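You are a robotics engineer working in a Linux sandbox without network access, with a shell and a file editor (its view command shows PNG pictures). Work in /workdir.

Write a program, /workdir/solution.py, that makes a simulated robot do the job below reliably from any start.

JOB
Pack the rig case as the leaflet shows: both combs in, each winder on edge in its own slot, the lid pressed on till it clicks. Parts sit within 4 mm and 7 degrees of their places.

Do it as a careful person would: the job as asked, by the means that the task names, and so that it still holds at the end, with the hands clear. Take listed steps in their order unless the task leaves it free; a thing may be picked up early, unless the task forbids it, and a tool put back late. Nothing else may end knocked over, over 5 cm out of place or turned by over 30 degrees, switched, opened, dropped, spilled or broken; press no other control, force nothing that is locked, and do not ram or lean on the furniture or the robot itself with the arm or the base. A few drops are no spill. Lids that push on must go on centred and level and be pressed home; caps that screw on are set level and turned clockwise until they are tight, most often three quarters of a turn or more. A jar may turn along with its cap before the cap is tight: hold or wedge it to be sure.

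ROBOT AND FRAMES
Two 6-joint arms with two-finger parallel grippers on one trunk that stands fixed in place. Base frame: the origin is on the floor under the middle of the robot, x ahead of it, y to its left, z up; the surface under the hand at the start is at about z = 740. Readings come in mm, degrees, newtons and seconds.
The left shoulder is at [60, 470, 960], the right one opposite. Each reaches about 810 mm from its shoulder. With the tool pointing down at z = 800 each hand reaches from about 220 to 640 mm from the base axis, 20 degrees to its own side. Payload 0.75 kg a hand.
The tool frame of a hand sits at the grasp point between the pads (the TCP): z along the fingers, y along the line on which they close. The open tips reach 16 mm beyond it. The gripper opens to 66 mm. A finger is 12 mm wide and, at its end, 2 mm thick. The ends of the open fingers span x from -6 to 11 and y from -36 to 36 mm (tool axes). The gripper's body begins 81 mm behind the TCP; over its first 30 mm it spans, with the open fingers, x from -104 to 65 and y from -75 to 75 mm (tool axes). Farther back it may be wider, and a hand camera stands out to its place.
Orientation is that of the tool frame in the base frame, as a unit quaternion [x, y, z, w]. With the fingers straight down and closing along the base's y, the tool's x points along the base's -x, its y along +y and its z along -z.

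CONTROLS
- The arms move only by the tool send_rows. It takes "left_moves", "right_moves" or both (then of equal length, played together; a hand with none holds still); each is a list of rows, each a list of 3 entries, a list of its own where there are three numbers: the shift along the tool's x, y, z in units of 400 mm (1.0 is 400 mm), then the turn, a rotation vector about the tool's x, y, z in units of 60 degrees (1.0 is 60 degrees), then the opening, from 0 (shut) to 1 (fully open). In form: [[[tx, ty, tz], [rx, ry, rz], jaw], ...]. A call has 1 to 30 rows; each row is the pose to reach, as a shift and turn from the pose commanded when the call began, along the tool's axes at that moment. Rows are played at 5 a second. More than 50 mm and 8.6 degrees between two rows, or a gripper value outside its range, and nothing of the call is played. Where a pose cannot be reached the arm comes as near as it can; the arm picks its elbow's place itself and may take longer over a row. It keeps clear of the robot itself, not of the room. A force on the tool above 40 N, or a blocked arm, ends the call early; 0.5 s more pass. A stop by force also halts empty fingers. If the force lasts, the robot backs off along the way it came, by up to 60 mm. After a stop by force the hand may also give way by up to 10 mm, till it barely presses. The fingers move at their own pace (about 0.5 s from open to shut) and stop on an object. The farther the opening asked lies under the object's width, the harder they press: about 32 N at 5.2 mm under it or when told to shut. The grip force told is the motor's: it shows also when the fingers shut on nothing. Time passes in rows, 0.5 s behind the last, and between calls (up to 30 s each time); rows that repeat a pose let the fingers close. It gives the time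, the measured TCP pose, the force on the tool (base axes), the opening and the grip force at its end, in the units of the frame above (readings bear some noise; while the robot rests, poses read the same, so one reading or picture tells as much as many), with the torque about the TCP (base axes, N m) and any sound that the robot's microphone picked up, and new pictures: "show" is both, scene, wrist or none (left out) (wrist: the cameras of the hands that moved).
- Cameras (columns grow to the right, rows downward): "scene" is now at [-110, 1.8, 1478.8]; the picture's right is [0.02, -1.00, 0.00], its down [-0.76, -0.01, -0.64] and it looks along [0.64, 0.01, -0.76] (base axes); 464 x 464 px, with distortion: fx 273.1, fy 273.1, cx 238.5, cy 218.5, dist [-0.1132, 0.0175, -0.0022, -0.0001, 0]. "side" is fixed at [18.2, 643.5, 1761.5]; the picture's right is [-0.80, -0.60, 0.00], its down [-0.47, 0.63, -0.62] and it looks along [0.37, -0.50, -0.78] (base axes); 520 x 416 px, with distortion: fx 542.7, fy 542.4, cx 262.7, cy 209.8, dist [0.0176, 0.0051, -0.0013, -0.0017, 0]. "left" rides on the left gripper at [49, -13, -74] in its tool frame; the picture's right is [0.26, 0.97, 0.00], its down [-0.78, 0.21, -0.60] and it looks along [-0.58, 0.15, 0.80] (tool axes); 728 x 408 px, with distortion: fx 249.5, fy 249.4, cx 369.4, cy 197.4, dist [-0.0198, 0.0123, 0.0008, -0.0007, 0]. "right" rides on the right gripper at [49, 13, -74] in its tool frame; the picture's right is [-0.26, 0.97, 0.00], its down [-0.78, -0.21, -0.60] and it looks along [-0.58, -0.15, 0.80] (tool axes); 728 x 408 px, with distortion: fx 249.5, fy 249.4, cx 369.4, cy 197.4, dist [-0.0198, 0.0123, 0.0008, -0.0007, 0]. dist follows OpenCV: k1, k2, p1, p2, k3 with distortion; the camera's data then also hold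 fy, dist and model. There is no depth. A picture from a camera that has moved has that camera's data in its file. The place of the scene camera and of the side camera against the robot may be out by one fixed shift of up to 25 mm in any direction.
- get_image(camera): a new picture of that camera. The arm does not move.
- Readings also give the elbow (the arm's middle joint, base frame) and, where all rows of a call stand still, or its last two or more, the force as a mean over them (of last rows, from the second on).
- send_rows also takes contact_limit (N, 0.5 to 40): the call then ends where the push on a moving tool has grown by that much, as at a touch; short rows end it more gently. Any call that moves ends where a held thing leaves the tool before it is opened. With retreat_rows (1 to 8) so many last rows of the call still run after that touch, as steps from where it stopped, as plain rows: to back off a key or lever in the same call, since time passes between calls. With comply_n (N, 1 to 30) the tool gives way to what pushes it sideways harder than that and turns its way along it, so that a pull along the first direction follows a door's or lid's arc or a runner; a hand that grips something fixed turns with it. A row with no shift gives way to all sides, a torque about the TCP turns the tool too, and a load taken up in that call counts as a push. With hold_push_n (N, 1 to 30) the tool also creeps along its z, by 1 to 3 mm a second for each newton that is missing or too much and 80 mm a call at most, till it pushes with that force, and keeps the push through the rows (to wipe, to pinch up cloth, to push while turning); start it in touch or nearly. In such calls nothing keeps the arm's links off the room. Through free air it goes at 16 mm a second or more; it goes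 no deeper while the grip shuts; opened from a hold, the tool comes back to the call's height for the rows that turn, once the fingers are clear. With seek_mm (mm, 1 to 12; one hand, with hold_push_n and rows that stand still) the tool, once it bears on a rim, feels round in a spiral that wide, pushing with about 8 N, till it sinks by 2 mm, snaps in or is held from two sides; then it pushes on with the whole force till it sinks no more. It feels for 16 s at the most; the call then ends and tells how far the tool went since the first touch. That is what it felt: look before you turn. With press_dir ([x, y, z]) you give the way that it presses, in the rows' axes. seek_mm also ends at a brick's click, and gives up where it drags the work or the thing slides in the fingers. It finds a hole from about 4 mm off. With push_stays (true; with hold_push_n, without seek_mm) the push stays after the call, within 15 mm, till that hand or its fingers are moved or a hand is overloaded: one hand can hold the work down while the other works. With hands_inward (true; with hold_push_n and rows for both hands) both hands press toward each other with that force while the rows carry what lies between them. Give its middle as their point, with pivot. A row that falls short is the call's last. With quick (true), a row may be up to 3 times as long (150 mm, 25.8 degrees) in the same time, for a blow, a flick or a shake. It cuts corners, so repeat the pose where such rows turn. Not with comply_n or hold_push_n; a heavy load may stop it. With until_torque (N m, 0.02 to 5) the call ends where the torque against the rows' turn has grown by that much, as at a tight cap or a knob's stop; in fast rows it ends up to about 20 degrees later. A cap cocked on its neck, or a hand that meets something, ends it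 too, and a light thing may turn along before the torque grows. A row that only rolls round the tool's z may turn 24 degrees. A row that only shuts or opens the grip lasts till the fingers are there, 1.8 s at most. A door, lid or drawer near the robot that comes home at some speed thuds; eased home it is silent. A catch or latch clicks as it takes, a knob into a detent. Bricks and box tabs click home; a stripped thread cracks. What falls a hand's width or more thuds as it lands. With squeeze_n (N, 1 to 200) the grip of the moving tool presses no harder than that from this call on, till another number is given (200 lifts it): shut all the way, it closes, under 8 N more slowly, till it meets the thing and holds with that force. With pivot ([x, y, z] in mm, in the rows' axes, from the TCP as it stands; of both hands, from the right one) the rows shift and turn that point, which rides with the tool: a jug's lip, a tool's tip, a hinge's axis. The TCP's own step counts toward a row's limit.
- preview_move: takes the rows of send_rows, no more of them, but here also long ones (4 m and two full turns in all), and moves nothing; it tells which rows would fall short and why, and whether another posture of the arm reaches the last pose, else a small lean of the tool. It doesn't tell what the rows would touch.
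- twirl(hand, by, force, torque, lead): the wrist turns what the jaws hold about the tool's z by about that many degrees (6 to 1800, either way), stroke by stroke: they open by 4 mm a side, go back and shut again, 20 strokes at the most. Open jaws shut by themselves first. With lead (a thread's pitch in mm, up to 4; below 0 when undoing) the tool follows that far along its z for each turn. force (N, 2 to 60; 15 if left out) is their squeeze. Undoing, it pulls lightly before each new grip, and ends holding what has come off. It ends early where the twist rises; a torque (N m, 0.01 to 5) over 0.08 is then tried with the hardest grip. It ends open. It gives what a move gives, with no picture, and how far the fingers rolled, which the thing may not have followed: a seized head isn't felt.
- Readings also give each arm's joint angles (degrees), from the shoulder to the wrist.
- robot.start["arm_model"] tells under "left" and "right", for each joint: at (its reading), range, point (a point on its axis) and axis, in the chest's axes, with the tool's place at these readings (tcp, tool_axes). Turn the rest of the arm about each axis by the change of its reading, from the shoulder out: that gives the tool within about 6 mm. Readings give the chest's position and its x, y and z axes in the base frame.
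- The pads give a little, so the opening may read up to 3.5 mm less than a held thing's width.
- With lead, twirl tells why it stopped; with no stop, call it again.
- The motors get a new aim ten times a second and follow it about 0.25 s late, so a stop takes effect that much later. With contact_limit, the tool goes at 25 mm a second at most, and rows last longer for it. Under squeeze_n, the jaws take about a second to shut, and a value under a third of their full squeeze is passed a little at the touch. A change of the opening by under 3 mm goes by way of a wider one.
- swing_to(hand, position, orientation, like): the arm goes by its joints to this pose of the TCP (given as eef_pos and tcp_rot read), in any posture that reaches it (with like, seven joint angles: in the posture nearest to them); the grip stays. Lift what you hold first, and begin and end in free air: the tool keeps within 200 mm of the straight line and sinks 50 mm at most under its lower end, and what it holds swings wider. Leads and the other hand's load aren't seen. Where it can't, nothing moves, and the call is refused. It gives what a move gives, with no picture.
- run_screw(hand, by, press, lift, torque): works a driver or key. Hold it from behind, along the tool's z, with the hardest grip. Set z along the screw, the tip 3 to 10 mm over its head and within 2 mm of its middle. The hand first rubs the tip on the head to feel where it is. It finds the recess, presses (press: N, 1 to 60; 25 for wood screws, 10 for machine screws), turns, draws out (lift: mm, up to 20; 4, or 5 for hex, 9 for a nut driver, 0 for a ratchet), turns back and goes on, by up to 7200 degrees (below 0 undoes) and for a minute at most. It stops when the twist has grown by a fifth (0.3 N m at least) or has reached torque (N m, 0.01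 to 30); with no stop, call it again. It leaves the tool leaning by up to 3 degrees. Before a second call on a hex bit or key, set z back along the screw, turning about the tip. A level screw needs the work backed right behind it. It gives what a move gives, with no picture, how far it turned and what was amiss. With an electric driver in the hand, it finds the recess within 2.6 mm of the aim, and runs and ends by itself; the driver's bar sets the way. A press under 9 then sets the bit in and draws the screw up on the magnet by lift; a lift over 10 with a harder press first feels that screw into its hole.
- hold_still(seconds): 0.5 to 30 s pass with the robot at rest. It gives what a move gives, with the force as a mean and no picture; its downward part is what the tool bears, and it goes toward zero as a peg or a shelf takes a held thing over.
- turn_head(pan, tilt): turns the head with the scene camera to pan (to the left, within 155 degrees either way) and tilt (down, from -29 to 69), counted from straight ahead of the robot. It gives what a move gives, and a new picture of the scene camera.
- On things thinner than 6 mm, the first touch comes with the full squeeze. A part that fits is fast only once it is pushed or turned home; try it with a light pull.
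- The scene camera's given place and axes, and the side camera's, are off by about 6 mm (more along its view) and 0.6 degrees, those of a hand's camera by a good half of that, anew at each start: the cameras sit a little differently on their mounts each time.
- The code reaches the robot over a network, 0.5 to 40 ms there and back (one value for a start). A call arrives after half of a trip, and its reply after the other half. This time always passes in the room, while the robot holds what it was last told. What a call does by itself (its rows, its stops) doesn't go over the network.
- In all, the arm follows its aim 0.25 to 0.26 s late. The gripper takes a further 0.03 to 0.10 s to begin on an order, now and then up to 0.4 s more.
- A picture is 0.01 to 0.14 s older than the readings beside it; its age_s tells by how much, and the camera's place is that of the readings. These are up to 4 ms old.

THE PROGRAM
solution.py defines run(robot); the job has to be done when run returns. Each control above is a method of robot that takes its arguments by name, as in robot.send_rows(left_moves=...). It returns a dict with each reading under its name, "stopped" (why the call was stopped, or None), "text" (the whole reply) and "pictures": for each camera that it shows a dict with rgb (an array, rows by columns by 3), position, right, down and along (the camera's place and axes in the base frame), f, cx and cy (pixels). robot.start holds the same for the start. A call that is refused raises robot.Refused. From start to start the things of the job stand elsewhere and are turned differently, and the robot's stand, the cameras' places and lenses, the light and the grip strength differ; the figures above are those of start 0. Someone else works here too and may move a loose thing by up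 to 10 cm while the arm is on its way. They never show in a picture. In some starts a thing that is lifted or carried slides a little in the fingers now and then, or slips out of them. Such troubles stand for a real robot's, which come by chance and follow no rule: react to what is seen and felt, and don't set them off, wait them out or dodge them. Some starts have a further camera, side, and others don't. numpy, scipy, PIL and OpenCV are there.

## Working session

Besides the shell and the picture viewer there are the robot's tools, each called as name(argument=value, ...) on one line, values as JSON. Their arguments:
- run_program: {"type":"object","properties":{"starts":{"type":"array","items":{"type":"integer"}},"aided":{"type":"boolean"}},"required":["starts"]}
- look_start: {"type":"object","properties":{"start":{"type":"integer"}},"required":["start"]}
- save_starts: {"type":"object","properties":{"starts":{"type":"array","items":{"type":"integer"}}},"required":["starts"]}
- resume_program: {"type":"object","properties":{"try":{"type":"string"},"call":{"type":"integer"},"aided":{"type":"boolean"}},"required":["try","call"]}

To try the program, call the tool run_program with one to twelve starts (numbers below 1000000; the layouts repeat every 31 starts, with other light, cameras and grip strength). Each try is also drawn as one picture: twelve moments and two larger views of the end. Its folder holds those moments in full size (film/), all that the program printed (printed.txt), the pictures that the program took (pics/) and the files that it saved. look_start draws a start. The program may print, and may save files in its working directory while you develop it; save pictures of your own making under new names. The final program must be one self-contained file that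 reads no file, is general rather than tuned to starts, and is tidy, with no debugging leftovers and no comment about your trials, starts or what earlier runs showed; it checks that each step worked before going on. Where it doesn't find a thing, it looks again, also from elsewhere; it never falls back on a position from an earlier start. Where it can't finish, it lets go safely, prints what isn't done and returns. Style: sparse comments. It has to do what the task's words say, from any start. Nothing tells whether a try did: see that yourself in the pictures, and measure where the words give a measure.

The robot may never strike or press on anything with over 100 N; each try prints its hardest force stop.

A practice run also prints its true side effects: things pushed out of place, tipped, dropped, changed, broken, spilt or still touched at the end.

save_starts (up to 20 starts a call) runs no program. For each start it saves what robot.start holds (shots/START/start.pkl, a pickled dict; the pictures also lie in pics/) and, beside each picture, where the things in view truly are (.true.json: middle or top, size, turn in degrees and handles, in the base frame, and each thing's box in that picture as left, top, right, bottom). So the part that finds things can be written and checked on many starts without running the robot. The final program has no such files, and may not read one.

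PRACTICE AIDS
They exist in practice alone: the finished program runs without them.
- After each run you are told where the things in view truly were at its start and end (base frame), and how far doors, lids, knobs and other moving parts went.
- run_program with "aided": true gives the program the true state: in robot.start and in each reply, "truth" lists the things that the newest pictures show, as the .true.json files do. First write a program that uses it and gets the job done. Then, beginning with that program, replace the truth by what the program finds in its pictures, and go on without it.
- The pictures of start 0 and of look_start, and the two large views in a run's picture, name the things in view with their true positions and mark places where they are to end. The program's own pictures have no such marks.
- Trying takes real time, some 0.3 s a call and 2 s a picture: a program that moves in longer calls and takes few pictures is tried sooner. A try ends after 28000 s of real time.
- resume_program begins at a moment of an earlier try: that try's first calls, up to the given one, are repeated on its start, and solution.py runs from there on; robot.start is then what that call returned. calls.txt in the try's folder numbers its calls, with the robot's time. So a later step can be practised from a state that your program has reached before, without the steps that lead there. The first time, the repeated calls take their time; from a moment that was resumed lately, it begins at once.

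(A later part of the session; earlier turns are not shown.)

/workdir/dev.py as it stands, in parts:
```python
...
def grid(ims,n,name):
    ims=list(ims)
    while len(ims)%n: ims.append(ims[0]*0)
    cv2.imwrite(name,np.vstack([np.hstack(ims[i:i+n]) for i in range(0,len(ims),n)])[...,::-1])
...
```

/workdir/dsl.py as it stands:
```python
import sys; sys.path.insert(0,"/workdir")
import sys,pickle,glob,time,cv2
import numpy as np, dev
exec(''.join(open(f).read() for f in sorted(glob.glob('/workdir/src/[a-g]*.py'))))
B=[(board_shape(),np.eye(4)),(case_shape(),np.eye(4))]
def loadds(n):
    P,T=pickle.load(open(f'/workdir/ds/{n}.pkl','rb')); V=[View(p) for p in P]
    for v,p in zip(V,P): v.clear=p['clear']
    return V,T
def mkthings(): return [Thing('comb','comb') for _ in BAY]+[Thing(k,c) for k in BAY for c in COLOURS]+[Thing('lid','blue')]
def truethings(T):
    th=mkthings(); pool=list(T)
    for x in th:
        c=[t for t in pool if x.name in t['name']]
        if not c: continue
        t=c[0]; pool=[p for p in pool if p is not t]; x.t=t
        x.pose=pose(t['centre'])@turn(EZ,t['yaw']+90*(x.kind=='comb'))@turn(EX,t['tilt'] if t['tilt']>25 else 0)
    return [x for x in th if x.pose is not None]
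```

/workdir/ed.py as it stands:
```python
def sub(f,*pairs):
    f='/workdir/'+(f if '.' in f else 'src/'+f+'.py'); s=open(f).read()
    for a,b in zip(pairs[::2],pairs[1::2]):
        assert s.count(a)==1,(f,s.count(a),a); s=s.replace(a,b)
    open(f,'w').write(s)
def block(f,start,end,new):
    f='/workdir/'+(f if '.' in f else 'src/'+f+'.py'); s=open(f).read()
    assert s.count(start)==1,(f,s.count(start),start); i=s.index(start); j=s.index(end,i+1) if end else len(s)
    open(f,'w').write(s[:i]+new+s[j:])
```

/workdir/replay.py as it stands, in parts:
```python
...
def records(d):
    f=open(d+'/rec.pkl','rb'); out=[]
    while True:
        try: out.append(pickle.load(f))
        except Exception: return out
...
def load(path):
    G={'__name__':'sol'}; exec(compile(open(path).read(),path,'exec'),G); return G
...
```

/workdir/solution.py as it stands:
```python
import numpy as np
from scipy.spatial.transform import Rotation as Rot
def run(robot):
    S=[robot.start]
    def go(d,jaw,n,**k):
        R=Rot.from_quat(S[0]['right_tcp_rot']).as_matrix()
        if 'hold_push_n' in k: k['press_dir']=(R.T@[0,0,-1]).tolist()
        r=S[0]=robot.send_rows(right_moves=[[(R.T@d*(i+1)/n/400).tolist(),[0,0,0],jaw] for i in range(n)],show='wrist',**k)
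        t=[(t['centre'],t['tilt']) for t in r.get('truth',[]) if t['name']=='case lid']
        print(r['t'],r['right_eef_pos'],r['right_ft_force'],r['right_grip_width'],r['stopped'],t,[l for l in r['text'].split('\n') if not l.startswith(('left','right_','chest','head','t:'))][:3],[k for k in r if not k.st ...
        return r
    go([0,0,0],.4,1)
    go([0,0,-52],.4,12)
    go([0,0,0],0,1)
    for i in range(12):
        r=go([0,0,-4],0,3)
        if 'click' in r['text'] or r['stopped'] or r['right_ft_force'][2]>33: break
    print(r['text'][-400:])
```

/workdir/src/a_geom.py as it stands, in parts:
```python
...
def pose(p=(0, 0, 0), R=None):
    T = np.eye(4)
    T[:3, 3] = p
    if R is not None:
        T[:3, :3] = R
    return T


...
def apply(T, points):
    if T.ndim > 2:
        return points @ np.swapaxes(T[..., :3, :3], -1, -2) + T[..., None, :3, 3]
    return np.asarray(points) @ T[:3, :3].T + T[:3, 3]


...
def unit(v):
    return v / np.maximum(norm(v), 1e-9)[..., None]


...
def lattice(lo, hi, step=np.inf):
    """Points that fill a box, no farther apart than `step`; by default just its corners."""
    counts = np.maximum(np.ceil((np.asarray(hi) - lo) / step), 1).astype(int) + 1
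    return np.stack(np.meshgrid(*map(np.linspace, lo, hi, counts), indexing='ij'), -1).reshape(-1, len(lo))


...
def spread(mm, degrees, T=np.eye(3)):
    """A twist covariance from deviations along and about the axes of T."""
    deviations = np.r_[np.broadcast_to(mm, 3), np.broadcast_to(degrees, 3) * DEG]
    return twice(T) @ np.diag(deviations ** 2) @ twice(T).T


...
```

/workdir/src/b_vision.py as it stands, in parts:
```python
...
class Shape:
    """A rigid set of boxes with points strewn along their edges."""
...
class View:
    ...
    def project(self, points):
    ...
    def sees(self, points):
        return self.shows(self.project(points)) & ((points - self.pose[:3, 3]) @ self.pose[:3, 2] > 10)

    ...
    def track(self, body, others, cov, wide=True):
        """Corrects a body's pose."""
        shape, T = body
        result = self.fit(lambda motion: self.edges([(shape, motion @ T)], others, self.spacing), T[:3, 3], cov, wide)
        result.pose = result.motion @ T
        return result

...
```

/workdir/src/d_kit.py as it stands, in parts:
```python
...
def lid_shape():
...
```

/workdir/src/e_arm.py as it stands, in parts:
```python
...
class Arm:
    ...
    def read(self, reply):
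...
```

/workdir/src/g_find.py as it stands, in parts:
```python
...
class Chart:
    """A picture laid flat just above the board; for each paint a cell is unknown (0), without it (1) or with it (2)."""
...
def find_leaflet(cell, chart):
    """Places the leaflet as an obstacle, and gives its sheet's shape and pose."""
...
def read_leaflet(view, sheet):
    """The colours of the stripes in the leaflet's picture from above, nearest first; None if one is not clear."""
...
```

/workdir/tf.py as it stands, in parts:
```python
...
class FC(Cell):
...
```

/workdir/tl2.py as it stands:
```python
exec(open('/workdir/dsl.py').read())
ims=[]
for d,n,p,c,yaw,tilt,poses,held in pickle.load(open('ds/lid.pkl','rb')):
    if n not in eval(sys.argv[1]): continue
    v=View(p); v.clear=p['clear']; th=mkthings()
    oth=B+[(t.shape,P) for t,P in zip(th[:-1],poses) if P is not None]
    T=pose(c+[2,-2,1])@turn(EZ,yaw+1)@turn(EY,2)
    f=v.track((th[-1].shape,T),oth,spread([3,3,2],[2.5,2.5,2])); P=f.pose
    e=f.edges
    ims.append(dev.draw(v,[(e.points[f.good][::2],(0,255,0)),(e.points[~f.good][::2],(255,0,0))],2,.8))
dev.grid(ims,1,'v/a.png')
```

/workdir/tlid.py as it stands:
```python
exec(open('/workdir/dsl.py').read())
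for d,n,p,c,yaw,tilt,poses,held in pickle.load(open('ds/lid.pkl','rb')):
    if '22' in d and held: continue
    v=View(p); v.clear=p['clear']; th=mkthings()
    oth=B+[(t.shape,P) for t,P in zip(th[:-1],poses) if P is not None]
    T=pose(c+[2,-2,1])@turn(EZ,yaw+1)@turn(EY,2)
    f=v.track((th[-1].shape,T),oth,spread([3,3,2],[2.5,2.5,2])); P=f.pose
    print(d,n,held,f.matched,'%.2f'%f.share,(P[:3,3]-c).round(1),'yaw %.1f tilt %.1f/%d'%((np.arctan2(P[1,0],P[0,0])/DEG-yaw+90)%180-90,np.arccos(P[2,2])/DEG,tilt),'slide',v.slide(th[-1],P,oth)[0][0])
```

```bash
cd /workdir && export OMP_NUM_THREADS=1 && grep -h -A12 '"case lid"' shots/0/pics/000_scene.true.json | tr -d ' \n' | cut -c1-300; echo; python3 - <<'E'
from ed import *
block('d_kit','def lid_shape','def leaflet_shape','''def lid_shape():
    boxes = [box((s * 43.9, s * 34.7), (-4.5, 4.5), (-1.5, 15.5), 'blue') for s in SIDES]
    boxes += [box((-44.5, 44.5), (-5.75, 5.75), (15.5, 23.2), 'blue'),
              box((-119.8, 119.8), (-76.5, 76.5), (-25, -1.5), 'pane')]
    for s in SIDES:
        boxes += [box((-117.3, 117.3), (s * 74.05, s * 74), (-25, -5), 'pane'),
                  box((s * 117.35, s * 117.3), (-74, 74), (-25, -5), 'pane')]
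    return Shape(boxes, 1.)


''')
E
python3 tlid.py;  python3 tl2.py "(224,197)"; python3 -c "
import json
for t in json.load(open('shots/0/pics/000_scene.true.json'))['things']: print(t)"
```

```text
{"time_s":0.0,"things":[{"name":"slottedcomb","centre":[388.0,126.0,760.0],"size":[30.0,139.0,17.0],"yaw":-19.0,"tilt":0,"foot_top_z":[752.0,769.0],"box":[180,233,224,255]},{"name":"longredwinder","centre":[524.0,307.0,767.0],"size":[130.0,10.0,30.0],"yaw":-90.0,"tilt":0,"foot_top_z":[752.0,782.0],"

009_start22 305 False 571 0.87 [ 0.1 -0.7 -0.2] yaw -0.3 tilt 0.2/0 slide 0.0
009_start22 309 False 548 0.89 [ 0.4 -0.6  0.1] yaw -0.2 tilt 0.2/0 slide 0.0
009_start22 358 False 474 0.80 [-0.1 -0.8 -0.4] yaw -0.3 tilt 3.4/3 slide 1.0
009_start30 256 False 764 0.86 [-0.8 -0.3 -0.3] yaw -0.1 tilt 0.4/0 slide 0.0
009_start30 260 False 455 0.76 [-0.3  0.2  0.1] yaw -0.1 tilt 0.2/0 slide 0.5
009_start30 264 True 446 0.75 [-1.3 -1.   0.5] yaw 0.2 tilt 0.4/0 slide 0.0
009_start30 266 True 460 0.77 [-0.5 -0.7  0.3] yaw -0.2 tilt 2.1/2 slide 0.0
009_start30 269 True 495 0.84 [-0.7 -1.4  0.7] yaw -0.4 tilt 1.3/1 slide -0.5
009_start30 275 True 386 0.83 [-0.3 -1.3  0.1] yaw -0.3 tilt 0.6/1 slide -0.5
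009_start30 280 False 459 0.81 [-0.9 -0.6 -0. ] yaw -0.2 tilt 0.4/0 slide -0.5
009_start7 55 False 44 1.00 [ 0.4 -0.1  4.3] yaw 0.2 tilt 1.0/0 slide 0.0
009_start7 59 False 14 1.00 [ 2.  -1.5  0.9] yaw 1.1 tilt 2.0/0 slide 0.0
009_start7 63 False 66 0.85 [ 0.6 -1.3  1.1] yaw 0.4 tilt 0.7/0 slide 0.0
009_start7 82 False 0 0.00 [ 2. -2.  1.] yaw 1.0 tilt 2.0/0 slide 0.0
009_start7 197 False 817 0.93 [ 0.4 -0.4  0.1] yaw 0.4 tilt 0.1/0 slide -0.5
009_start7 201 False 525 0.97 [ 0.2 -0.5  0.2] yaw 0.3 tilt 0.1/0 slide 0.0
009_start7 206 True 471 0.96 [-0.5 -0.4 -0. ] yaw 0.1 tilt 1.3/1 slide -0.5
009_start7 209 True 433 0.87 [-0.5 -0.9  0.2] yaw -0.1 tilt 3.7/4 slide -0.5
009_start7 212 True 356 0.71 [ 1.1 -0.1  3.5] yaw -0.5 tilt 2.4/4 slide 0.0
009_start7 218 True 448 0.87 [-0.5 -0.6  0.2] yaw 0.1 tilt 0.7/1 slide -0.5
009_start7 220 True 441 0.86 [ 0.3 -1.6  0.2] yaw 0.1 tilt 1.1/1 slide -0.5
009_start7 222 True 441 0.87 [ 0.1 -0.8  0.7] yaw -0.1 tilt 1.0/1 slide -0.5
009_start7 224 True 400 0.81 [ 1.3 -1.8 -0.1] yaw -0.2 tilt 1.7/1 slide -1.0
009_start7 226 True 387 0.78 [ 1.5 -1.3 -0.4] yaw -0.0 tilt 2.2/1 slide 0.0
009_start7 236 False 590 0.88 [ 0.  -0.5  0. ] yaw -0.0 tilt 0.2/0 slide 0.0
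{'name': 'slotted comb', 'centre': [388.0, 126.0, 760.0], 'size': [30.0, 139.0, 17.0], 'yaw': -19.0, 'tilt': 0, 'foot_top_z': [752.0, 769.0], 'box': [180, 233, 224, 255]}
{'name': 'long red winder', 'centre': [524.0, 307.0, 767.0], 'size': [130.0, 10.0, 30.0], 'yaw': -90.0, 'tilt': 0, 'foot_top_z': [752.0, 782.0], 'box': [137, 206, 174, 214]}
{'name': 'long yellow winder', 'centre': [570.0, 307.0, 767.0], 'size': [130.0, 10.0, 30.0], 'yaw': -90.0, 'tilt': 0, 'foot_top_z': [752.0, 782.0], 'box': [140, 197, 176, 205]}
{'name': 'long blue winder', 'centre': [409.0, 284.0, 767.0], 'size': [130.0, 10.0, 30.0], 'yaw': -81.0, 'tilt': 0, 'foot_top_z': [752.0, 782.0], 'box': [134, 231, 175, 242]}
{'name': 'long orange winder', 'centre': [347.0, 313.0, 745.0], 'size': [130.0, 10.0, 30.0], 'yaw': 99.0, 'tilt': 90, 'foot_top_z': [740.0, 750.0], 'box': [122, 249, 164, 263]}
{'name': 'long green winder', 'centre': [478.0, 307.0, 767.0], 'size': [130.0, 10.0, 30.0], 'yaw': -90.0, 'tilt': 0, 'foot_top_z': [752.0, 782.0], 'box': [133, 216, 172, 224]}
{'name': 'slotted comb', 'centre': [414.0, -71.0, 760.0], 'size': [30.0, 139.0, 17.0], 'yaw': 0.0, 'tilt': 0, 'foot_top_z': [752.0, 769.0], 'box': [242, 233, 285, 244]}
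{'name': 'short blue winder', 'centre': [678.0, 351.0, 767.0], 'size': [83.0, 10.0, 30.0], 'yaw': 39.0, 'tilt': 0, 'foot_top_z': [752.0, 782.0], 'box': [147, 172, 160, 190]}
{'name': 'short green winder', 'centre': [662.0, 265.0, 767.0], 'size': [83.0, 10.0, 30.0], 'yaw': -107.0, 'tilt': 0, 'foot_top_z': [752.0, 782.0], 'box': [163, 178, 184, 189]}
{'name': 'short orange winder', 'centre': [512.0, 185.0, 767.0], 'size': [83.0, 10.0, 30.0], 'yaw': -90.0, 'tilt': 0, 'foot_top_z': [752.0, 782.0], 'box': [176, 209, 201, 217]}
{'name': 'short red winder', 'centre': [357.0, 2.0, 755.0], 'size': [83.0, 10.0, 30.0], 'yaw': 92.0, 'tilt': 0, 'foot_top_z': [740.0, 770.0], 'box': [227, 250, 254, 257]}
{'name': 'short yellow winder', 'centre': [558.0, 185.0, 767.0], 'size': [83.0, 10.0, 30.0], 'yaw': -90.0, 'tilt': 0, 'foot_top_z': [752.0, 782.0], 'box': [178, 200, 203, 207]}
{'name': 'case lid', 'centre': [539.0, -291.0, 777.0], 'size': [239.0, 153.0, 50.0], 'yaw': -169.0, 'tilt': 0, 'foot_top_z': [752.0, 802.0], 'box': [294, 182, 359, 241]}
{'name': 'case kit board', 'centre': [532.0, -5.0, 750.0], 'size': [780.0, 320.0, 20.0], 'yaw': -90.0, 'tilt': 0, 'foot_top_z': [740.0, 760.0], 'box': [124, 182, 364, 253]}
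{'name': 'rig case', 'centre': [557.0, -5.0, 764.0], 'size': [239.0, 153.0, 24.0], 'yaw': -90.0, 'tilt': 0, 'foot_top_z': [752.0, 776.0], 'box': [208, 188, 278, 223]}
```

View /workdir/v/a.png

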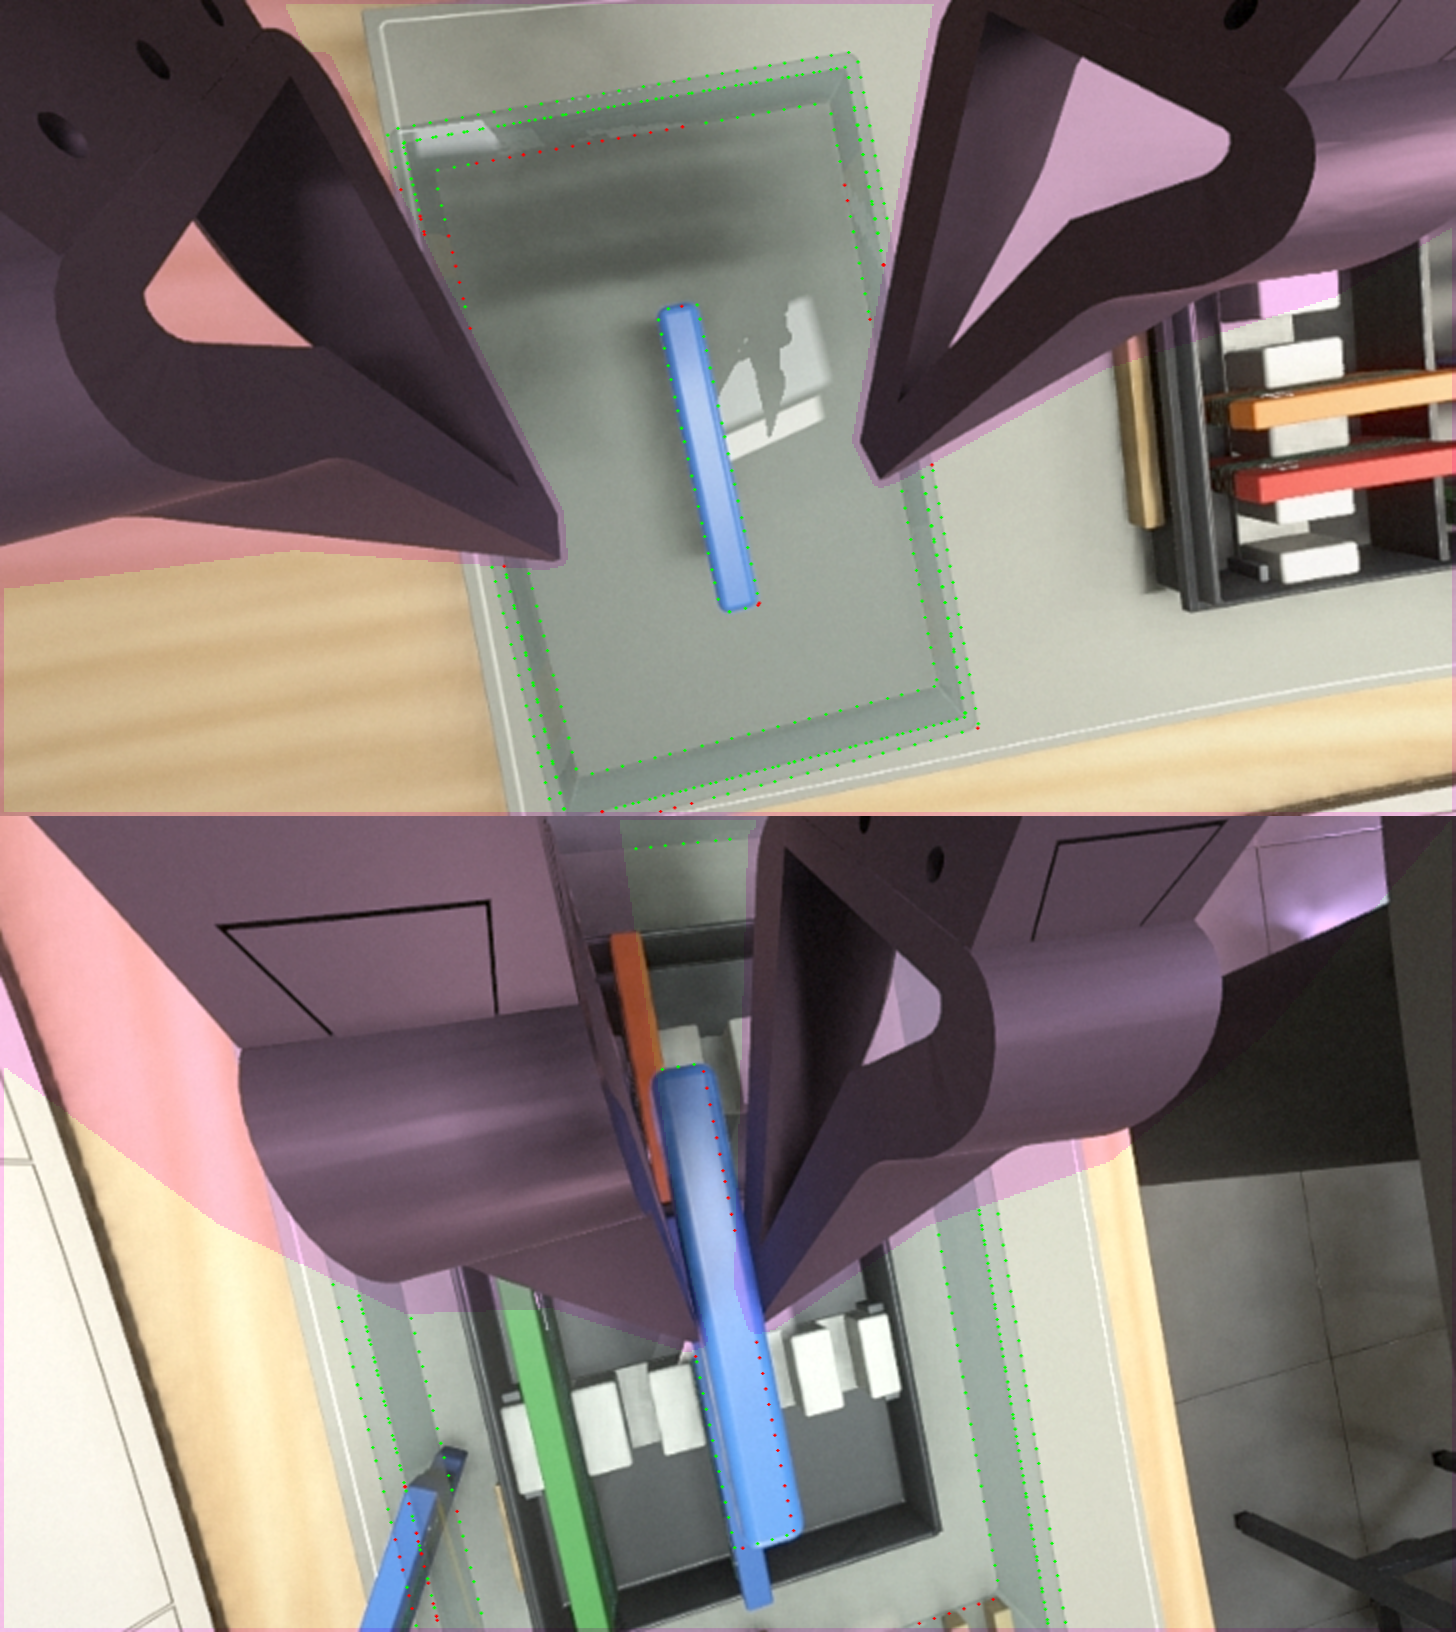

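```bash
cd /workdir && export OMP_NUM_THREADS=1 && cat mklid.py && grep -n "EXTRA\|STOP" runs/*/log.txt | head; cat runs/010_start7/calls.txt | tail -5; python3 - <<'E'
from replay import *
L=records('runs/010_start7')
for n,k,r in L:
    if isinstance(r,dict) and r.get('heard'): print(r['text'][:1500]); print(list(r))
E
```

```text
import sys,pickle
from replay import *
import numpy as np
out=[]
def pk(v): return dict(rgb=v.rgb.astype(np.uint8),f=v.focal[0],fy=v.focal[1],cx=v.centre[0],cy=v.centre[1],dist=v.dist,position=v.pose[:3,3],right=v.pose[:3,0],down=v.pose[:3,1],along=v.pose[:3,2],clear=v.clear)
for d in sorted(glob.glob('runs/'+sys.argv[1])):
    G=load(d+'/solution.py')
    def hook(kind,v,cell,x):
        t=[t for t in G['Rec'].truth if t['name']=='case lid']
        if kind=='look' and t and x.name=='right':
            c=np.array(t[0]['centre'])-G['Rec'].origin
            if np.linalg.norm(v.pose[:3,3]-c)<230: out.append((d[5:],v.n,pk(v),c,t[0]['yaw'],t[0]['tilt'],[q.pose for q in cell.things],x.load is cell.lid))
    G['HOOK']=hook; replay(G,d)
pickle.dump(out,open('ds/lid.pkl','wb'))
runs/009_start22/log.txt:383:[351 554s] EXTRA heard snap
247 371.9 s send_rows
248 373.1 s send_rows
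249 374.2 s send_rows
250 375.4 s send_rows
251 376.5 s send_rowsTraceback (most recent call last):
  File "<stdin>", line 2, in <module>
  File "/workdir/replay.py", line 6, in records
    f=open(d+'/rec.pkl','rb'); out=[]
FileNotFoundError: [Errno 2] No such file or directory: 'runs/010_start7/rec.pkl'
```

```bash
cd /workdir && cat runs/010_start7/printed.txt | cut -c1-400 | head -40; sed -n 370,392p runs/009_start22/log.txt; grep -A40 "PLAN lid" runs/009_start7/log.txt | cut -c1-150
```

```text
358.8 [507.4, 38.9, 870.1] [6.9, 4.8, -3.2] 26.9 None [([507.0, 45.0, 796.0], 0)] ["right joints allow a turn about the tool's z of: [50.0, -290.0]"] ['stopped', 'text', 't', 'truth', 'pictures']
361.7 [512.2, 42.6, 846.1] [3.7, 2.5, 3.3] 26.9 None [([507.0, 45.0, 796.0], 0)] ["right joints allow a turn about the tool's z of: [60.0, -280.0]"] ['stopped', 'text', 't', 'truth', 'pictures']
362.7 [511.7, 42.5, 843.1] [-12.5, -10.7, 2.3] 0.0 None [([507.0, 45.0, 796.0], 0)] ["right joints allow a turn about the tool's z of: [60.0, -280.0]"] ['stopped', 'text', 't', 'truth', 'pictures']
363.8 [512.4, 42.7, 842.6] [4.0, 2.8, 3.8] 0.0 None [([507.0, 45.0, 796.0], 0)] ["right joints allow a turn about the tool's z of: [60.0, -280.0]"] ['stopped', 'text', 't', 'truth', 'pictures']
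365.1 [511.8, 42.1, 837.8] [-2.6, -3.2, 2.6] 0.0 None [([507.0, 45.0, 796.0], 0)] ["right joints allow a turn about the tool's z of: [60.0, -280.0]"] ['stopped', 'text', 't', 'truth', 'pictures']
366.2 [511.9, 42.3, 833.5] [0.1, -0.3, 4.3] 0.0 None [([507.0, 45.0, 796.0], 0)] ["right joints allow a turn about the tool's z of: [60.0, -280.0]"] ['stopped', 'text', 't', 'truth', 'pictures']
367.3 [512.7, 42.9, 832.7] [-8.2, -7.0, 5.4] 0.0 None [([508.0, 46.0, 796.0], 0)] ["right joints allow a turn about the tool's z of: [60.0, -280.0]"] ['stopped', 'text', 't', 'truth', 'pictures']
368.5 [512.9, 43.7, 832.1] [-2.7, -4.3, 9.1] 0.0 None [([508.0, 46.0, 796.0], 0)] ["right joints allow a turn about the tool's z of: [60.0, -280.0]"] ['stopped', 'text', 't', 'truth', 'pictures']
369.6 [514.0, 43.7, 828.7] [0.2, -1.3, 6.7] 0.0 None [([507.0, 45.0, 796.0], 0)] ["right joints allow a turn about the tool's z of: [60.0, -280.0]"] ['stopped', 'text', 't', 'truth', 'pictures']
370.8 [515.2, 43.9, 827.4] [7.2, 5.3, 7.2] 0.0 None [([507.0, 46.0, 796.0], 0)] ["right joints allow a turn about the tool's z of: [60.0, -280.0]"] ['stopped', 'text', 't', 'truth', 'pictures']
371.9 [515.6, 44.6, 826.7] [0.6, -1.3, 9.7] 0.0 None [([507.0, 46.0, 796.0], 0)] ["right joints allow a turn about the tool's z of: [60.0, -280.0]"] ['stopped', 'text', 't', 'truth', 'pictures']
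373.1 [516.0, 45.0, 826.3] [-7.0, -8.2, 11.6] 0.0 None [([507.0, 46.0, 796.0], 0)] ["right joints allow a turn about the tool's z of: [60.0, -280.0]"] ['stopped', 'text', 't', 'truth', 'pictures']
374.2 [517.2, 45.4, 824.9] [0.4, -1.7, 11.1] 0.0 None [([507.0, 46.0, 796.0], 0)] ["right joints allow a turn about the tool's z of: [60.0, -280.0]"] ['stopped', 'text', 't', 'truth', 'pictures']
375.4 [517.9, 45.8, 824.6] [6.7, 3.9, 13.3] 0.0 None [([507.0, 46.0, 796.0], 0)] ["right joints allow a turn about the tool's z of: [60.0, -280.0]"] ['stopped', 'text', 't', 'truth', 'pictures']
376.5 [519.2, 45.4, 822.6] [0.0, -2.3, 14.5] 0.0 None [([507.0, 46.0, 795.0], 0)] ["right joints allow a turn about the tool's z of: [60.0, -280.0]", 'heard: snap'] ['stopped', 'text', 't', 'heard', 'truth', 'pictures']

right_ft_torque: [-0.31, 0.28, 0.18]
right_grip_width: 0.0
right_grip_force: 19.5
right_joint angles: [40.4, 65.5, 0.0, 35.5, 36.3, 53.5, 110.5]
right_elbow: [287.0, -277.0, 1029.9]
right joints allow a turn about the tool's z of: [60.0, -280.0]
chest position: [-0.4, -0.1, 960.0]
chest axes: [[1.0, 0.0, 0.0002], [0.0, 1.0, 0.0001], [-0.0002, -0.0001, 1.0]]
head pan, tilt: [2.4, 45.0]
heard: snap
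[343 539s]  aligned 15 off [0.8 0.9 22.1 0.2 -0. 0.1]
[344 540s] look right n 284 share 0.99 corr [-0. 0. -0.1 -0. -0. -0. ] w 11.3
[344 540s] follow case False 0 0.0 moved [0. 0. 0. 0. 0. 0.] est-true [-0.6 -0.5 -11.7] yaw -90.0 tilt 0.0/0
[344 540s] follow lid True 70 0.67 moved [0. 0.7 0.3 0.9 0.1 0.2] est-true [2.1 -0. 12.1] yaw -0.6 tilt 1.1/2
[344 540s]  p 0.0 f 2.8 0 off [0.7 1.5 21.8 1.1 0. 0.4]
[345 541s]  p 0.1 f 4.3 0 off [0.3 0.9 18.4 1.1 0.1 0.4]
[346 542s]  p 0.2 f 9.7 0 off [-0.3 0.2 15. 1.1 0.3 0.3]
[347 543s]  p 3.3 f 11.6 0 off [-0.1 -0. 14.7 1.3 0.2 0.2]
[349 548s] look right n 273 share 0.98 corr [-0.1 0. 0.1 0. 0. 0. ] w 11.5
[349 548s] follow case False 0 0.0 moved [0. 0. 0. 0. 0. 0.] est-true [0.4 -0.5 -11.7] yaw -90.0 tilt 0.0/0
[349 548s] follow lid True 73 0.66 moved [0. 0.5 0.7 0.9 0.1 -0.3] est-true [2.5 -0.9 12. ] yaw -0.6 tilt 2.5/0
[349 548s]  p 2.3 f 4.2 1 off [2.1 -0.4 12.7 2.5 0. -0.6]
[350 549s]  p 5.5 f 3.8 1 off [2.1 -0.4 12.7 2.5 0. -0.6]
[351 554s] EXTRA heard snap
[352 554s] look right n 274 share 0.99 corr [-0.1 0. -0.1 -0. 0. -0. ] w 11.5
[352 554s] follow case False 0 0.0 moved [0. 0. 0. 0. 0. 0.] est-true [0.4 -0.5 -11.7] yaw -90.0 tilt 0.0/0
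[352 554s] follow lid True 76 0.74 moved [0. -1.1 0.1 0.1 -0. -0. ] est-true [2.5 -2.1 12. ] yaw -0.5 tilt 2.7/0
[352 554s]  p 5.5 f 4.9 2 off [2.1 -1.6 11.7 2.7 -0.1 -0.5]
[354 560s] look right n 269 share 0.99 corr [-0.1 0. -0.1 -0. 0. 0. ] w 11.5
[354 560s] follow case False 0 0.0 moved [0. 0. 0. 0. 0. 0.] est-true [0.4 0.5 -11.7] yaw -90.0 tilt 0.0/0
[354 560s] follow lid True 75 0.74 moved [0. 1. 0.2 -0.1 -0. 0. ] est-true [2.6 -0.2 12.1] yaw -0.5 tilt 2.7/0
[354 560s]  p 6.6 f 5.7 3 off [2.3 -0.7 11.8 2.7 -0.2 -0.5]
[355 561s] move right err [-1.9 -2.3 -7.8 -0.5 0.5 -0.3] dq*10 [-0.2 0.2 13.8 -0.8 -6.7 2.4] q [41. 56. 38. 6. 79. 130.]
[194 288s] PLAN lid at [-15. -294. 25.] right home cost 2.09 face 0 pad [0. 0. 18.] pitch 40.0 skew [5. -0. -0.] goal [-0. -0.1 43.6] lean 0.01
[197 297s] look right n 539 share 0.95 corr [-0.2 -1. -0.6 0.1 0.1 -0. ] w 66.1
[197 297s] follow lid True 92 0.95 moved [0. -0.6 0.8 0.4 -1.4 0.2] est-true [0. -0.6 0.8] yaw 0.2 tilt 1.5/0
[201 302s] look right n 197 share 0.81 corr [0.1 -0.1 -0.2 -0. 0.1 -0. ] w 26.9
[201 302s] follow lid True 78 0.58 moved [-0.1 0.3 -0.7 1.1 0.5 0.1] est-true [-0. -0.3 0.1] yaw 0.3 tilt 1.8/0
[203 304s]  grasp 0 off [0.8 1.3 2.3 2.1 -0.5 -0.3]
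[206 308s] look right n 269 share 0.89 corr [0. -0.2 0.1 0.1 0. 0. ] w 11.8
[206 308s] follow lid True 110 0.62 moved [1. 0.2 2. 0. -2. -0.2] est-true [-0.4 -1.4 -0.8] yaw -0.2 tilt 5.3/1
[209 319s] look right n 244 share 0.9 corr [0.1 -0. 0.1 0. -0. 0. ] w 11.5
[209 319s] follow case False 0 0.0 moved [0. 0. 0. 0. 0. 0.] est-true [-0. -0.1 -11.4] yaw -90.0 tilt 0.0/0
[209 319s] follow lid True 100 0.75 moved [-0.1 -0.3 -0.4 -0.3 -0.2 0.1] est-true [0.3 -1. -1. ] yaw -0.5 tilt 0.5/4
[210 321s]  aligned 15 off [-1.8 -2.4 15.6 -0.8 0.4 0.5]
[211 322s]  aligned 11 off [-0.3 -1.5 13.9 -0.4 0.1 0.2]
[212 323s] look right n 277 share 0.98 corr [-0.2 0. 0.1 -0. 0. 0. ] w 11.5
[212 323s] follow case False 0 0.0 moved [0. 0. 0. 0. 0. 0.] est-true [-0. -0.1 -11.4] yaw -90.0 tilt 0.0/0
[212 323s] follow lid True 101 0.8 moved [-0.1 -0.2 -0.3 -0.4 -0. 0. ] est-true [0.4 -1.7 -1.7] yaw -0.7 tilt 0.8/4
[212 323s]  p 0.0 f -4.7 0 off [-0.6 -1.6 13.7 -0.8 0. 0.2]
[213 324s]  p 0.0 f -3.0 0 off [-0.3 -1. 9.8 -0.6 -0.2 -0.1]
[214 325s]  p 1.3 f -2.6 0 off [-0.3 -0.7 9.9 -0.6 -0.3 -0. ]
[215 326s]  p 1.4 f -2.8 0 off [-0.4 0.2 9. -0.4 -0.4 -0. ]
[216 327s]  p 3.4 f -1.4 0 off [-1. 0.7 7.7 -0.3 -0.5 0. ]
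[218 332s] look right n 241 share 0.98 corr [0.1 0. 0. -0. -0. -0. ] w 11.5
[218 332s] follow case False 0 0.0 moved [0. 0. 0. 0. 0. 0.] est-true [-0. -0.1 -11.4] yaw -90.0 tilt 0.0/0
[218 332s] follow lid True 96 0.78 moved [-0.1 0.3 0.6 -0. 0.2 0. ] est-true [-0.6 -1. -0.8] yaw 0.2 tilt 0.8/1
[218 332s]  p 8.4 f -1.9 1 off [-1.6 3.1 11.6 0.1 -0.8 0.2]
[220 337s] look right n 263 share 0.98 corr [-0. 0. -0. -0. 0. 0.] w 11.5
[220 337s] follow case False 0 0.0 moved [0. 0. 0. 0. 0. 0.] est-true [-0. -0.1 -11.4] yaw -90.0 tilt 0.0/0
[220 337s] follow lid True 101 0.78 moved [0. -0. -0.1 0. -0.1 -0.2] est-true [0.2 -1.9 -0.8] yaw 0.1 tilt 1.5/1
[220 337s]  p 14.4 f -0.2 2 off [0.3 4.2 16.6 0.6 -1.4 0. ]
[222 343s] look right n 241 share 0.97 corr [-0.1 0. -0.1 -0. 0. 0. ] w 11.5
[222 343s] follow case False 0 0.0 moved [0. 0. 0. 0. 0. 0.] est-true [-0. -0.1 -11.4] yaw -90.0 tilt 0.0/0
[222 343s] follow lid True 105 0.78 moved [-0. -0.1 -0. -0.1 -0. -0.1] est-true [-0.1 -1.1 -0.4] yaw -0.1 tilt 1.2/1
[222 343s]  p 10.8 f -0.5 3 off [-0.1 3. 12. 0.3 -1.1 -0.2]
[223 344s] move right err [0.2 -1.3 -7.1 -0.6 -0.2 -0.1] dq*10 [0.5 2.3 6.7 -4.3 -6.8 -2.4] q [41. 61. 36. 32. 60. 116.]
[224 345s] look right n 264 share 0.93 corr [0.1 -0. 0.1 0. -0. -0. ] w 11.5
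[224 345s] follow case False 0 0.0 moved [0. 0. 0. 0. 0. 0.] est-true [-0. -0.1 -11.4] yaw -90.0 tilt 0.0/0
[224 345s] follow lid True 86 0.74 moved [0. 0. -0. 0.3 0.1 -0.1] est-true [-0.4 -2. -0.9] yaw -0.1 tilt 0.3/1
[225 347s]  aligned 15 off [-0.1 -1.3 19.2 -0.4 0.1 -0.2]
[226 347s] look right n 272 share 0.97 corr [-0.1 -0. 0. 0. 0. 0. ] w 11.5
[226 347s] follow case False 0 0.0 moved [0. 0. 0. 0. 0. 0.] est-true [-0. -0.1 -11.4] yaw -90.0 tilt 0.0/0
[226 347s] follow lid True 92 0.76 moved [-0. 0. -0.1 0.1 -0. -0. ] est-true [-0.3 -1.5 -1.1] yaw -0.2 tilt 0.2/1
```

```bash
cd /workdir && export OMP_NUM_THREADS=1 && python3 - <<'E'
from replay import *
import numpy as np
L=records('runs/009_start7')
for i in range(207,237):
    n,k,r=L[i]
    m=k.get('right_moves')
    print(i,len(m or []),np.round(np.array(m[-1][0])*400,1) if m else '',r['right_eef_pos'],r['right_joint angles'],r['right_ft_force'],[l for l in r['text'].split('\n') if not l.startswith(('left','right','chest','head','t:'))])
E
```

```text
207 24 [ 65.8 -53.  -52. ] [491.2, -184.7, 946.0] [39.4, 19.0, 0.0, 90.9, -20.9, 48.1, 8.6] [-10.1, -8.0, -3.4] []
208 23 [-120.2  182.    84.3] [505.1, 35.1, 863.8] [40.8, 61.1, 0.0, 34.6, 31.3, 62.4, 116.9] [-18.6, -15.0, -0.7] []
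209 1 [0. 0. 0.] [505.1, 35.4, 863.7] [40.8, 61.2, 0.0, 34.5, 31.3, 62.4, 117.0] [-17.9, -15.3, -0.5] []
210 5 [-21.9  -3.1  26.7] [504.1, 35.0, 831.9] [40.8, 63.2, 0.0, 36.4, 32.5, 59.5, 114.9] [-6.6, -5.6, 1.1] []
211 3 [ 16.3   4.6 -16.2] [505.3, 35.7, 830.1] [40.8, 63.2, 0.0, 36.9, 32.7, 58.5, 114.5] [13.3, 10.1, -4.5] []
212 1 [0. 0. 0.] [505.3, 35.8, 830.2] [40.8, 63.2, 0.0, 36.9, 32.7, 58.5, 114.5] [12.1, 10.8, -4.7] []
213 2 [-4.3 -1.1  6.1] [505.4, 36.4, 826.2] [40.9, 63.1, 0.0, 37.9, 33.0, 57.3, 114.1] [17.2, 14.4, -3.0] []
214 2 [-1.6 -0.5  2.8] [505.4, 36.7, 826.3] [40.9, 63.1, 0.0, 37.9, 33.0, 57.2, 114.0] [8.9, 7.3, -2.6] []
215 2 [-1.  -0.5  2. ] [505.2, 37.5, 825.4] [41.0, 63.1, 0.0, 38.2, 33.2, 56.8, 113.7] [16.3, 13.6, -2.8] []
216 2 [-3.  -0.7  3.3] [504.5, 37.9, 824.1] [41.0, 63.1, 0.0, 38.5, 33.4, 56.4, 113.4] [11.3, 8.1, -1.4] []
217 20 [-0.6 -0.1  0.8] [503.8, 39.8, 827.3] [41.1, 62.6, 0.0, 39.0, 33.7, 55.9, 113.0] [-14.9, -11.8, -1.1] []
218 1 [0. 0. 0.] [503.8, 39.9, 827.4] [41.1, 62.6, 0.0, 38.9, 33.7, 55.9, 113.0] [-13.1, -11.7, -1.9] []
219 20 [-0.6 -0.1  0.8] [505.6, 40.8, 832.5] [41.1, 62.4, 0.0, 38.7, 33.9, 55.8, 112.8] [0.7, 0.2, 0.3] []
220 1 [0. 0. 0.] [505.5, 40.8, 832.4] [41.1, 62.4, 0.0, 38.7, 33.9, 55.8, 112.8] [-0.3, 0.0, -0.2] []
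221 20 [-0.6 -0.1  0.8] [505.5, 39.9, 828.3] [41.1, 62.7, 0.0, 38.8, 33.9, 55.7, 112.8] [10.0, 6.8, 0.0] []
222 1 [0. 0. 0.] [505.4, 39.8, 827.9] [41.1, 62.7, 0.0, 38.9, 33.9, 55.7, 112.8] [9.3, 7.0, -0.5] []
223 5 [ 29.1   9.1 -42. ] [506.3, 35.5, 850.8] [40.7, 61.5, 0.0, 36.5, 32.3, 59.9, 115.6] [-1.0, -0.5, -8.5] []
224 1 [0. 0. 0.] [506.5, 35.2, 851.5] [40.7, 61.4, 0.0, 36.4, 32.3, 60.0, 115.6] [-0.6, 0.4, -9.2] []
225 4 [-33.2 -11.3  40.1] [505.7, 35.7, 835.2] [40.7, 62.6, 0.0, 37.2, 32.9, 58.5, 114.6] [1.4, 1.2, 2.3] []
226 1 [0. 0. 0.] [505.7, 35.7, 834.3] [40.7, 62.6, 0.0, 37.3, 32.9, 58.4, 114.5] [4.8, 3.5, 1.7] []
227 2 [-1.6 -0.4  3.2] [505.6, 35.9, 832.2] [40.7, 62.8, 0.0, 37.5, 33.1, 58.1, 114.3] [1.6, 0.9, 2.1] []
228 2 [-2.4 -0.6  3.8] [504.8, 36.8, 827.2] [40.9, 63.1, 0.0, 37.9, 33.3, 57.4, 113.9] [4.6, 3.2, 1.3] []
229 2 [-2.2 -0.1  2.7] [504.3, 37.0, 824.6] [40.9, 63.2, 0.0, 38.1, 33.4, 57.0, 113.6] [2.3, 2.3, 2.4] []
230 2 [-1.8  1.6 -1.1] [504.1, 36.5, 822.1] [40.9, 63.4, 0.0, 38.2, 33.5, 57.0, 113.4] [-12.1, -9.6, 1.0] []
231 2 [1.4 3.6 0.3] [506.4, 37.6, 820.1] [40.7, 64.9, 0.0, 35.6, 33.3, 58.3, 114.0] [-20.2, -15.8, 1.1] []
232 2 [-1.4 -0.3  3.3] [506.6, 37.3, 817.9] [40.7, 65.3, 0.0, 35.2, 33.2, 58.4, 114.1] [-19.0, -17.2, 2.3] []
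233 2 [-1.3  0.1  2. ] [507.0, 37.6, 817.5] [40.7, 65.5, 0.0, 35.0, 33.2, 58.4, 114.2] [-21.5, -21.1, 4.9] []
234 1 [0. 0. 0.] [506.3, 38.7, 817.5] [40.7, 65.5, 0.0, 34.9, 33.7, 58.4, 113.9] [-14.1, -12.4, 2.8] []
235 6 [ 48.    4.5 -59. ] [506.7, 39.1, 865.2] [40.7, 61.9, 0.0, 33.0, 32.2, 62.5, 116.9] [6.7, 5.6, -5.8] []
236 1 [0. 0. 0.] [507.2, 38.9, 869.9] [40.7, 61.9, 0.0, 32.2, 31.8, 63.2, 117.3] [19.0, 15.2, -2.7] []
```

```bash
cd /workdir && ls v | head -50; export OMP_NUM_THREADS=1; cat > tleaf.py <<'E'
exec(open('/workdir/tf.py').read().split("if __name__")[0])
ims=[]
for n in sys.argv[1:]:
    V,T=loadds(n); V[0].reach,V[0].spacing=2000,1.7; c=FC(); sh,P=find_leaflet(c,Chart(V[0]))
    g=lattice((0,-230,-20),(0,230,300),1).reshape(2,461,321,3)[0]
    v=max(V[1:],key=lambda v:v.sees(apply(P,g[20:200,40:140].reshape(-1,3))).mean()*-(unit(v.pose[:3,3]-P[:3,3])@P[:3,0]))
    f=v.track((sh,P),B,spread([5,5,.5],[.2,.5,2])); print(f.matched,f.share,gap(P,f.pose).round(2),read_leaflet(v,f.pose))
    im=cv2.remap(v.rgb,v.project(apply(f.pose,g)).astype(np.float32),None,1).astype(np.uint8).transpose(1,0,2)[::-1,::-1]
    ims.append(im)
dev.grid(ims,2,'v/a.png')
E
python3 tleaf.py r7 r19 r22 r30
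```

```text
a.png
a0.png
a1.png
b.png
r0.png
side0.png
side1.png
side2.png
71 1.0 [-2.32 -1.74 -0.01 -0.    0.    0.  ] None
41 1.0 [-1.06 -1.57  0.   -0.    0.    0.01] None
49 0.98 [ 1.39 -1.74  0.03 -0.   -0.    0.  ] None
98 0.98989898989899 [ 0.7  -1.3   0.01 -0.    0.    0.01] {'long': ['red', 'yellow', 'blue', 'orange', 'green'], 'short': ['blue', 'green', 'orange', 'red', 'yellow']}
```

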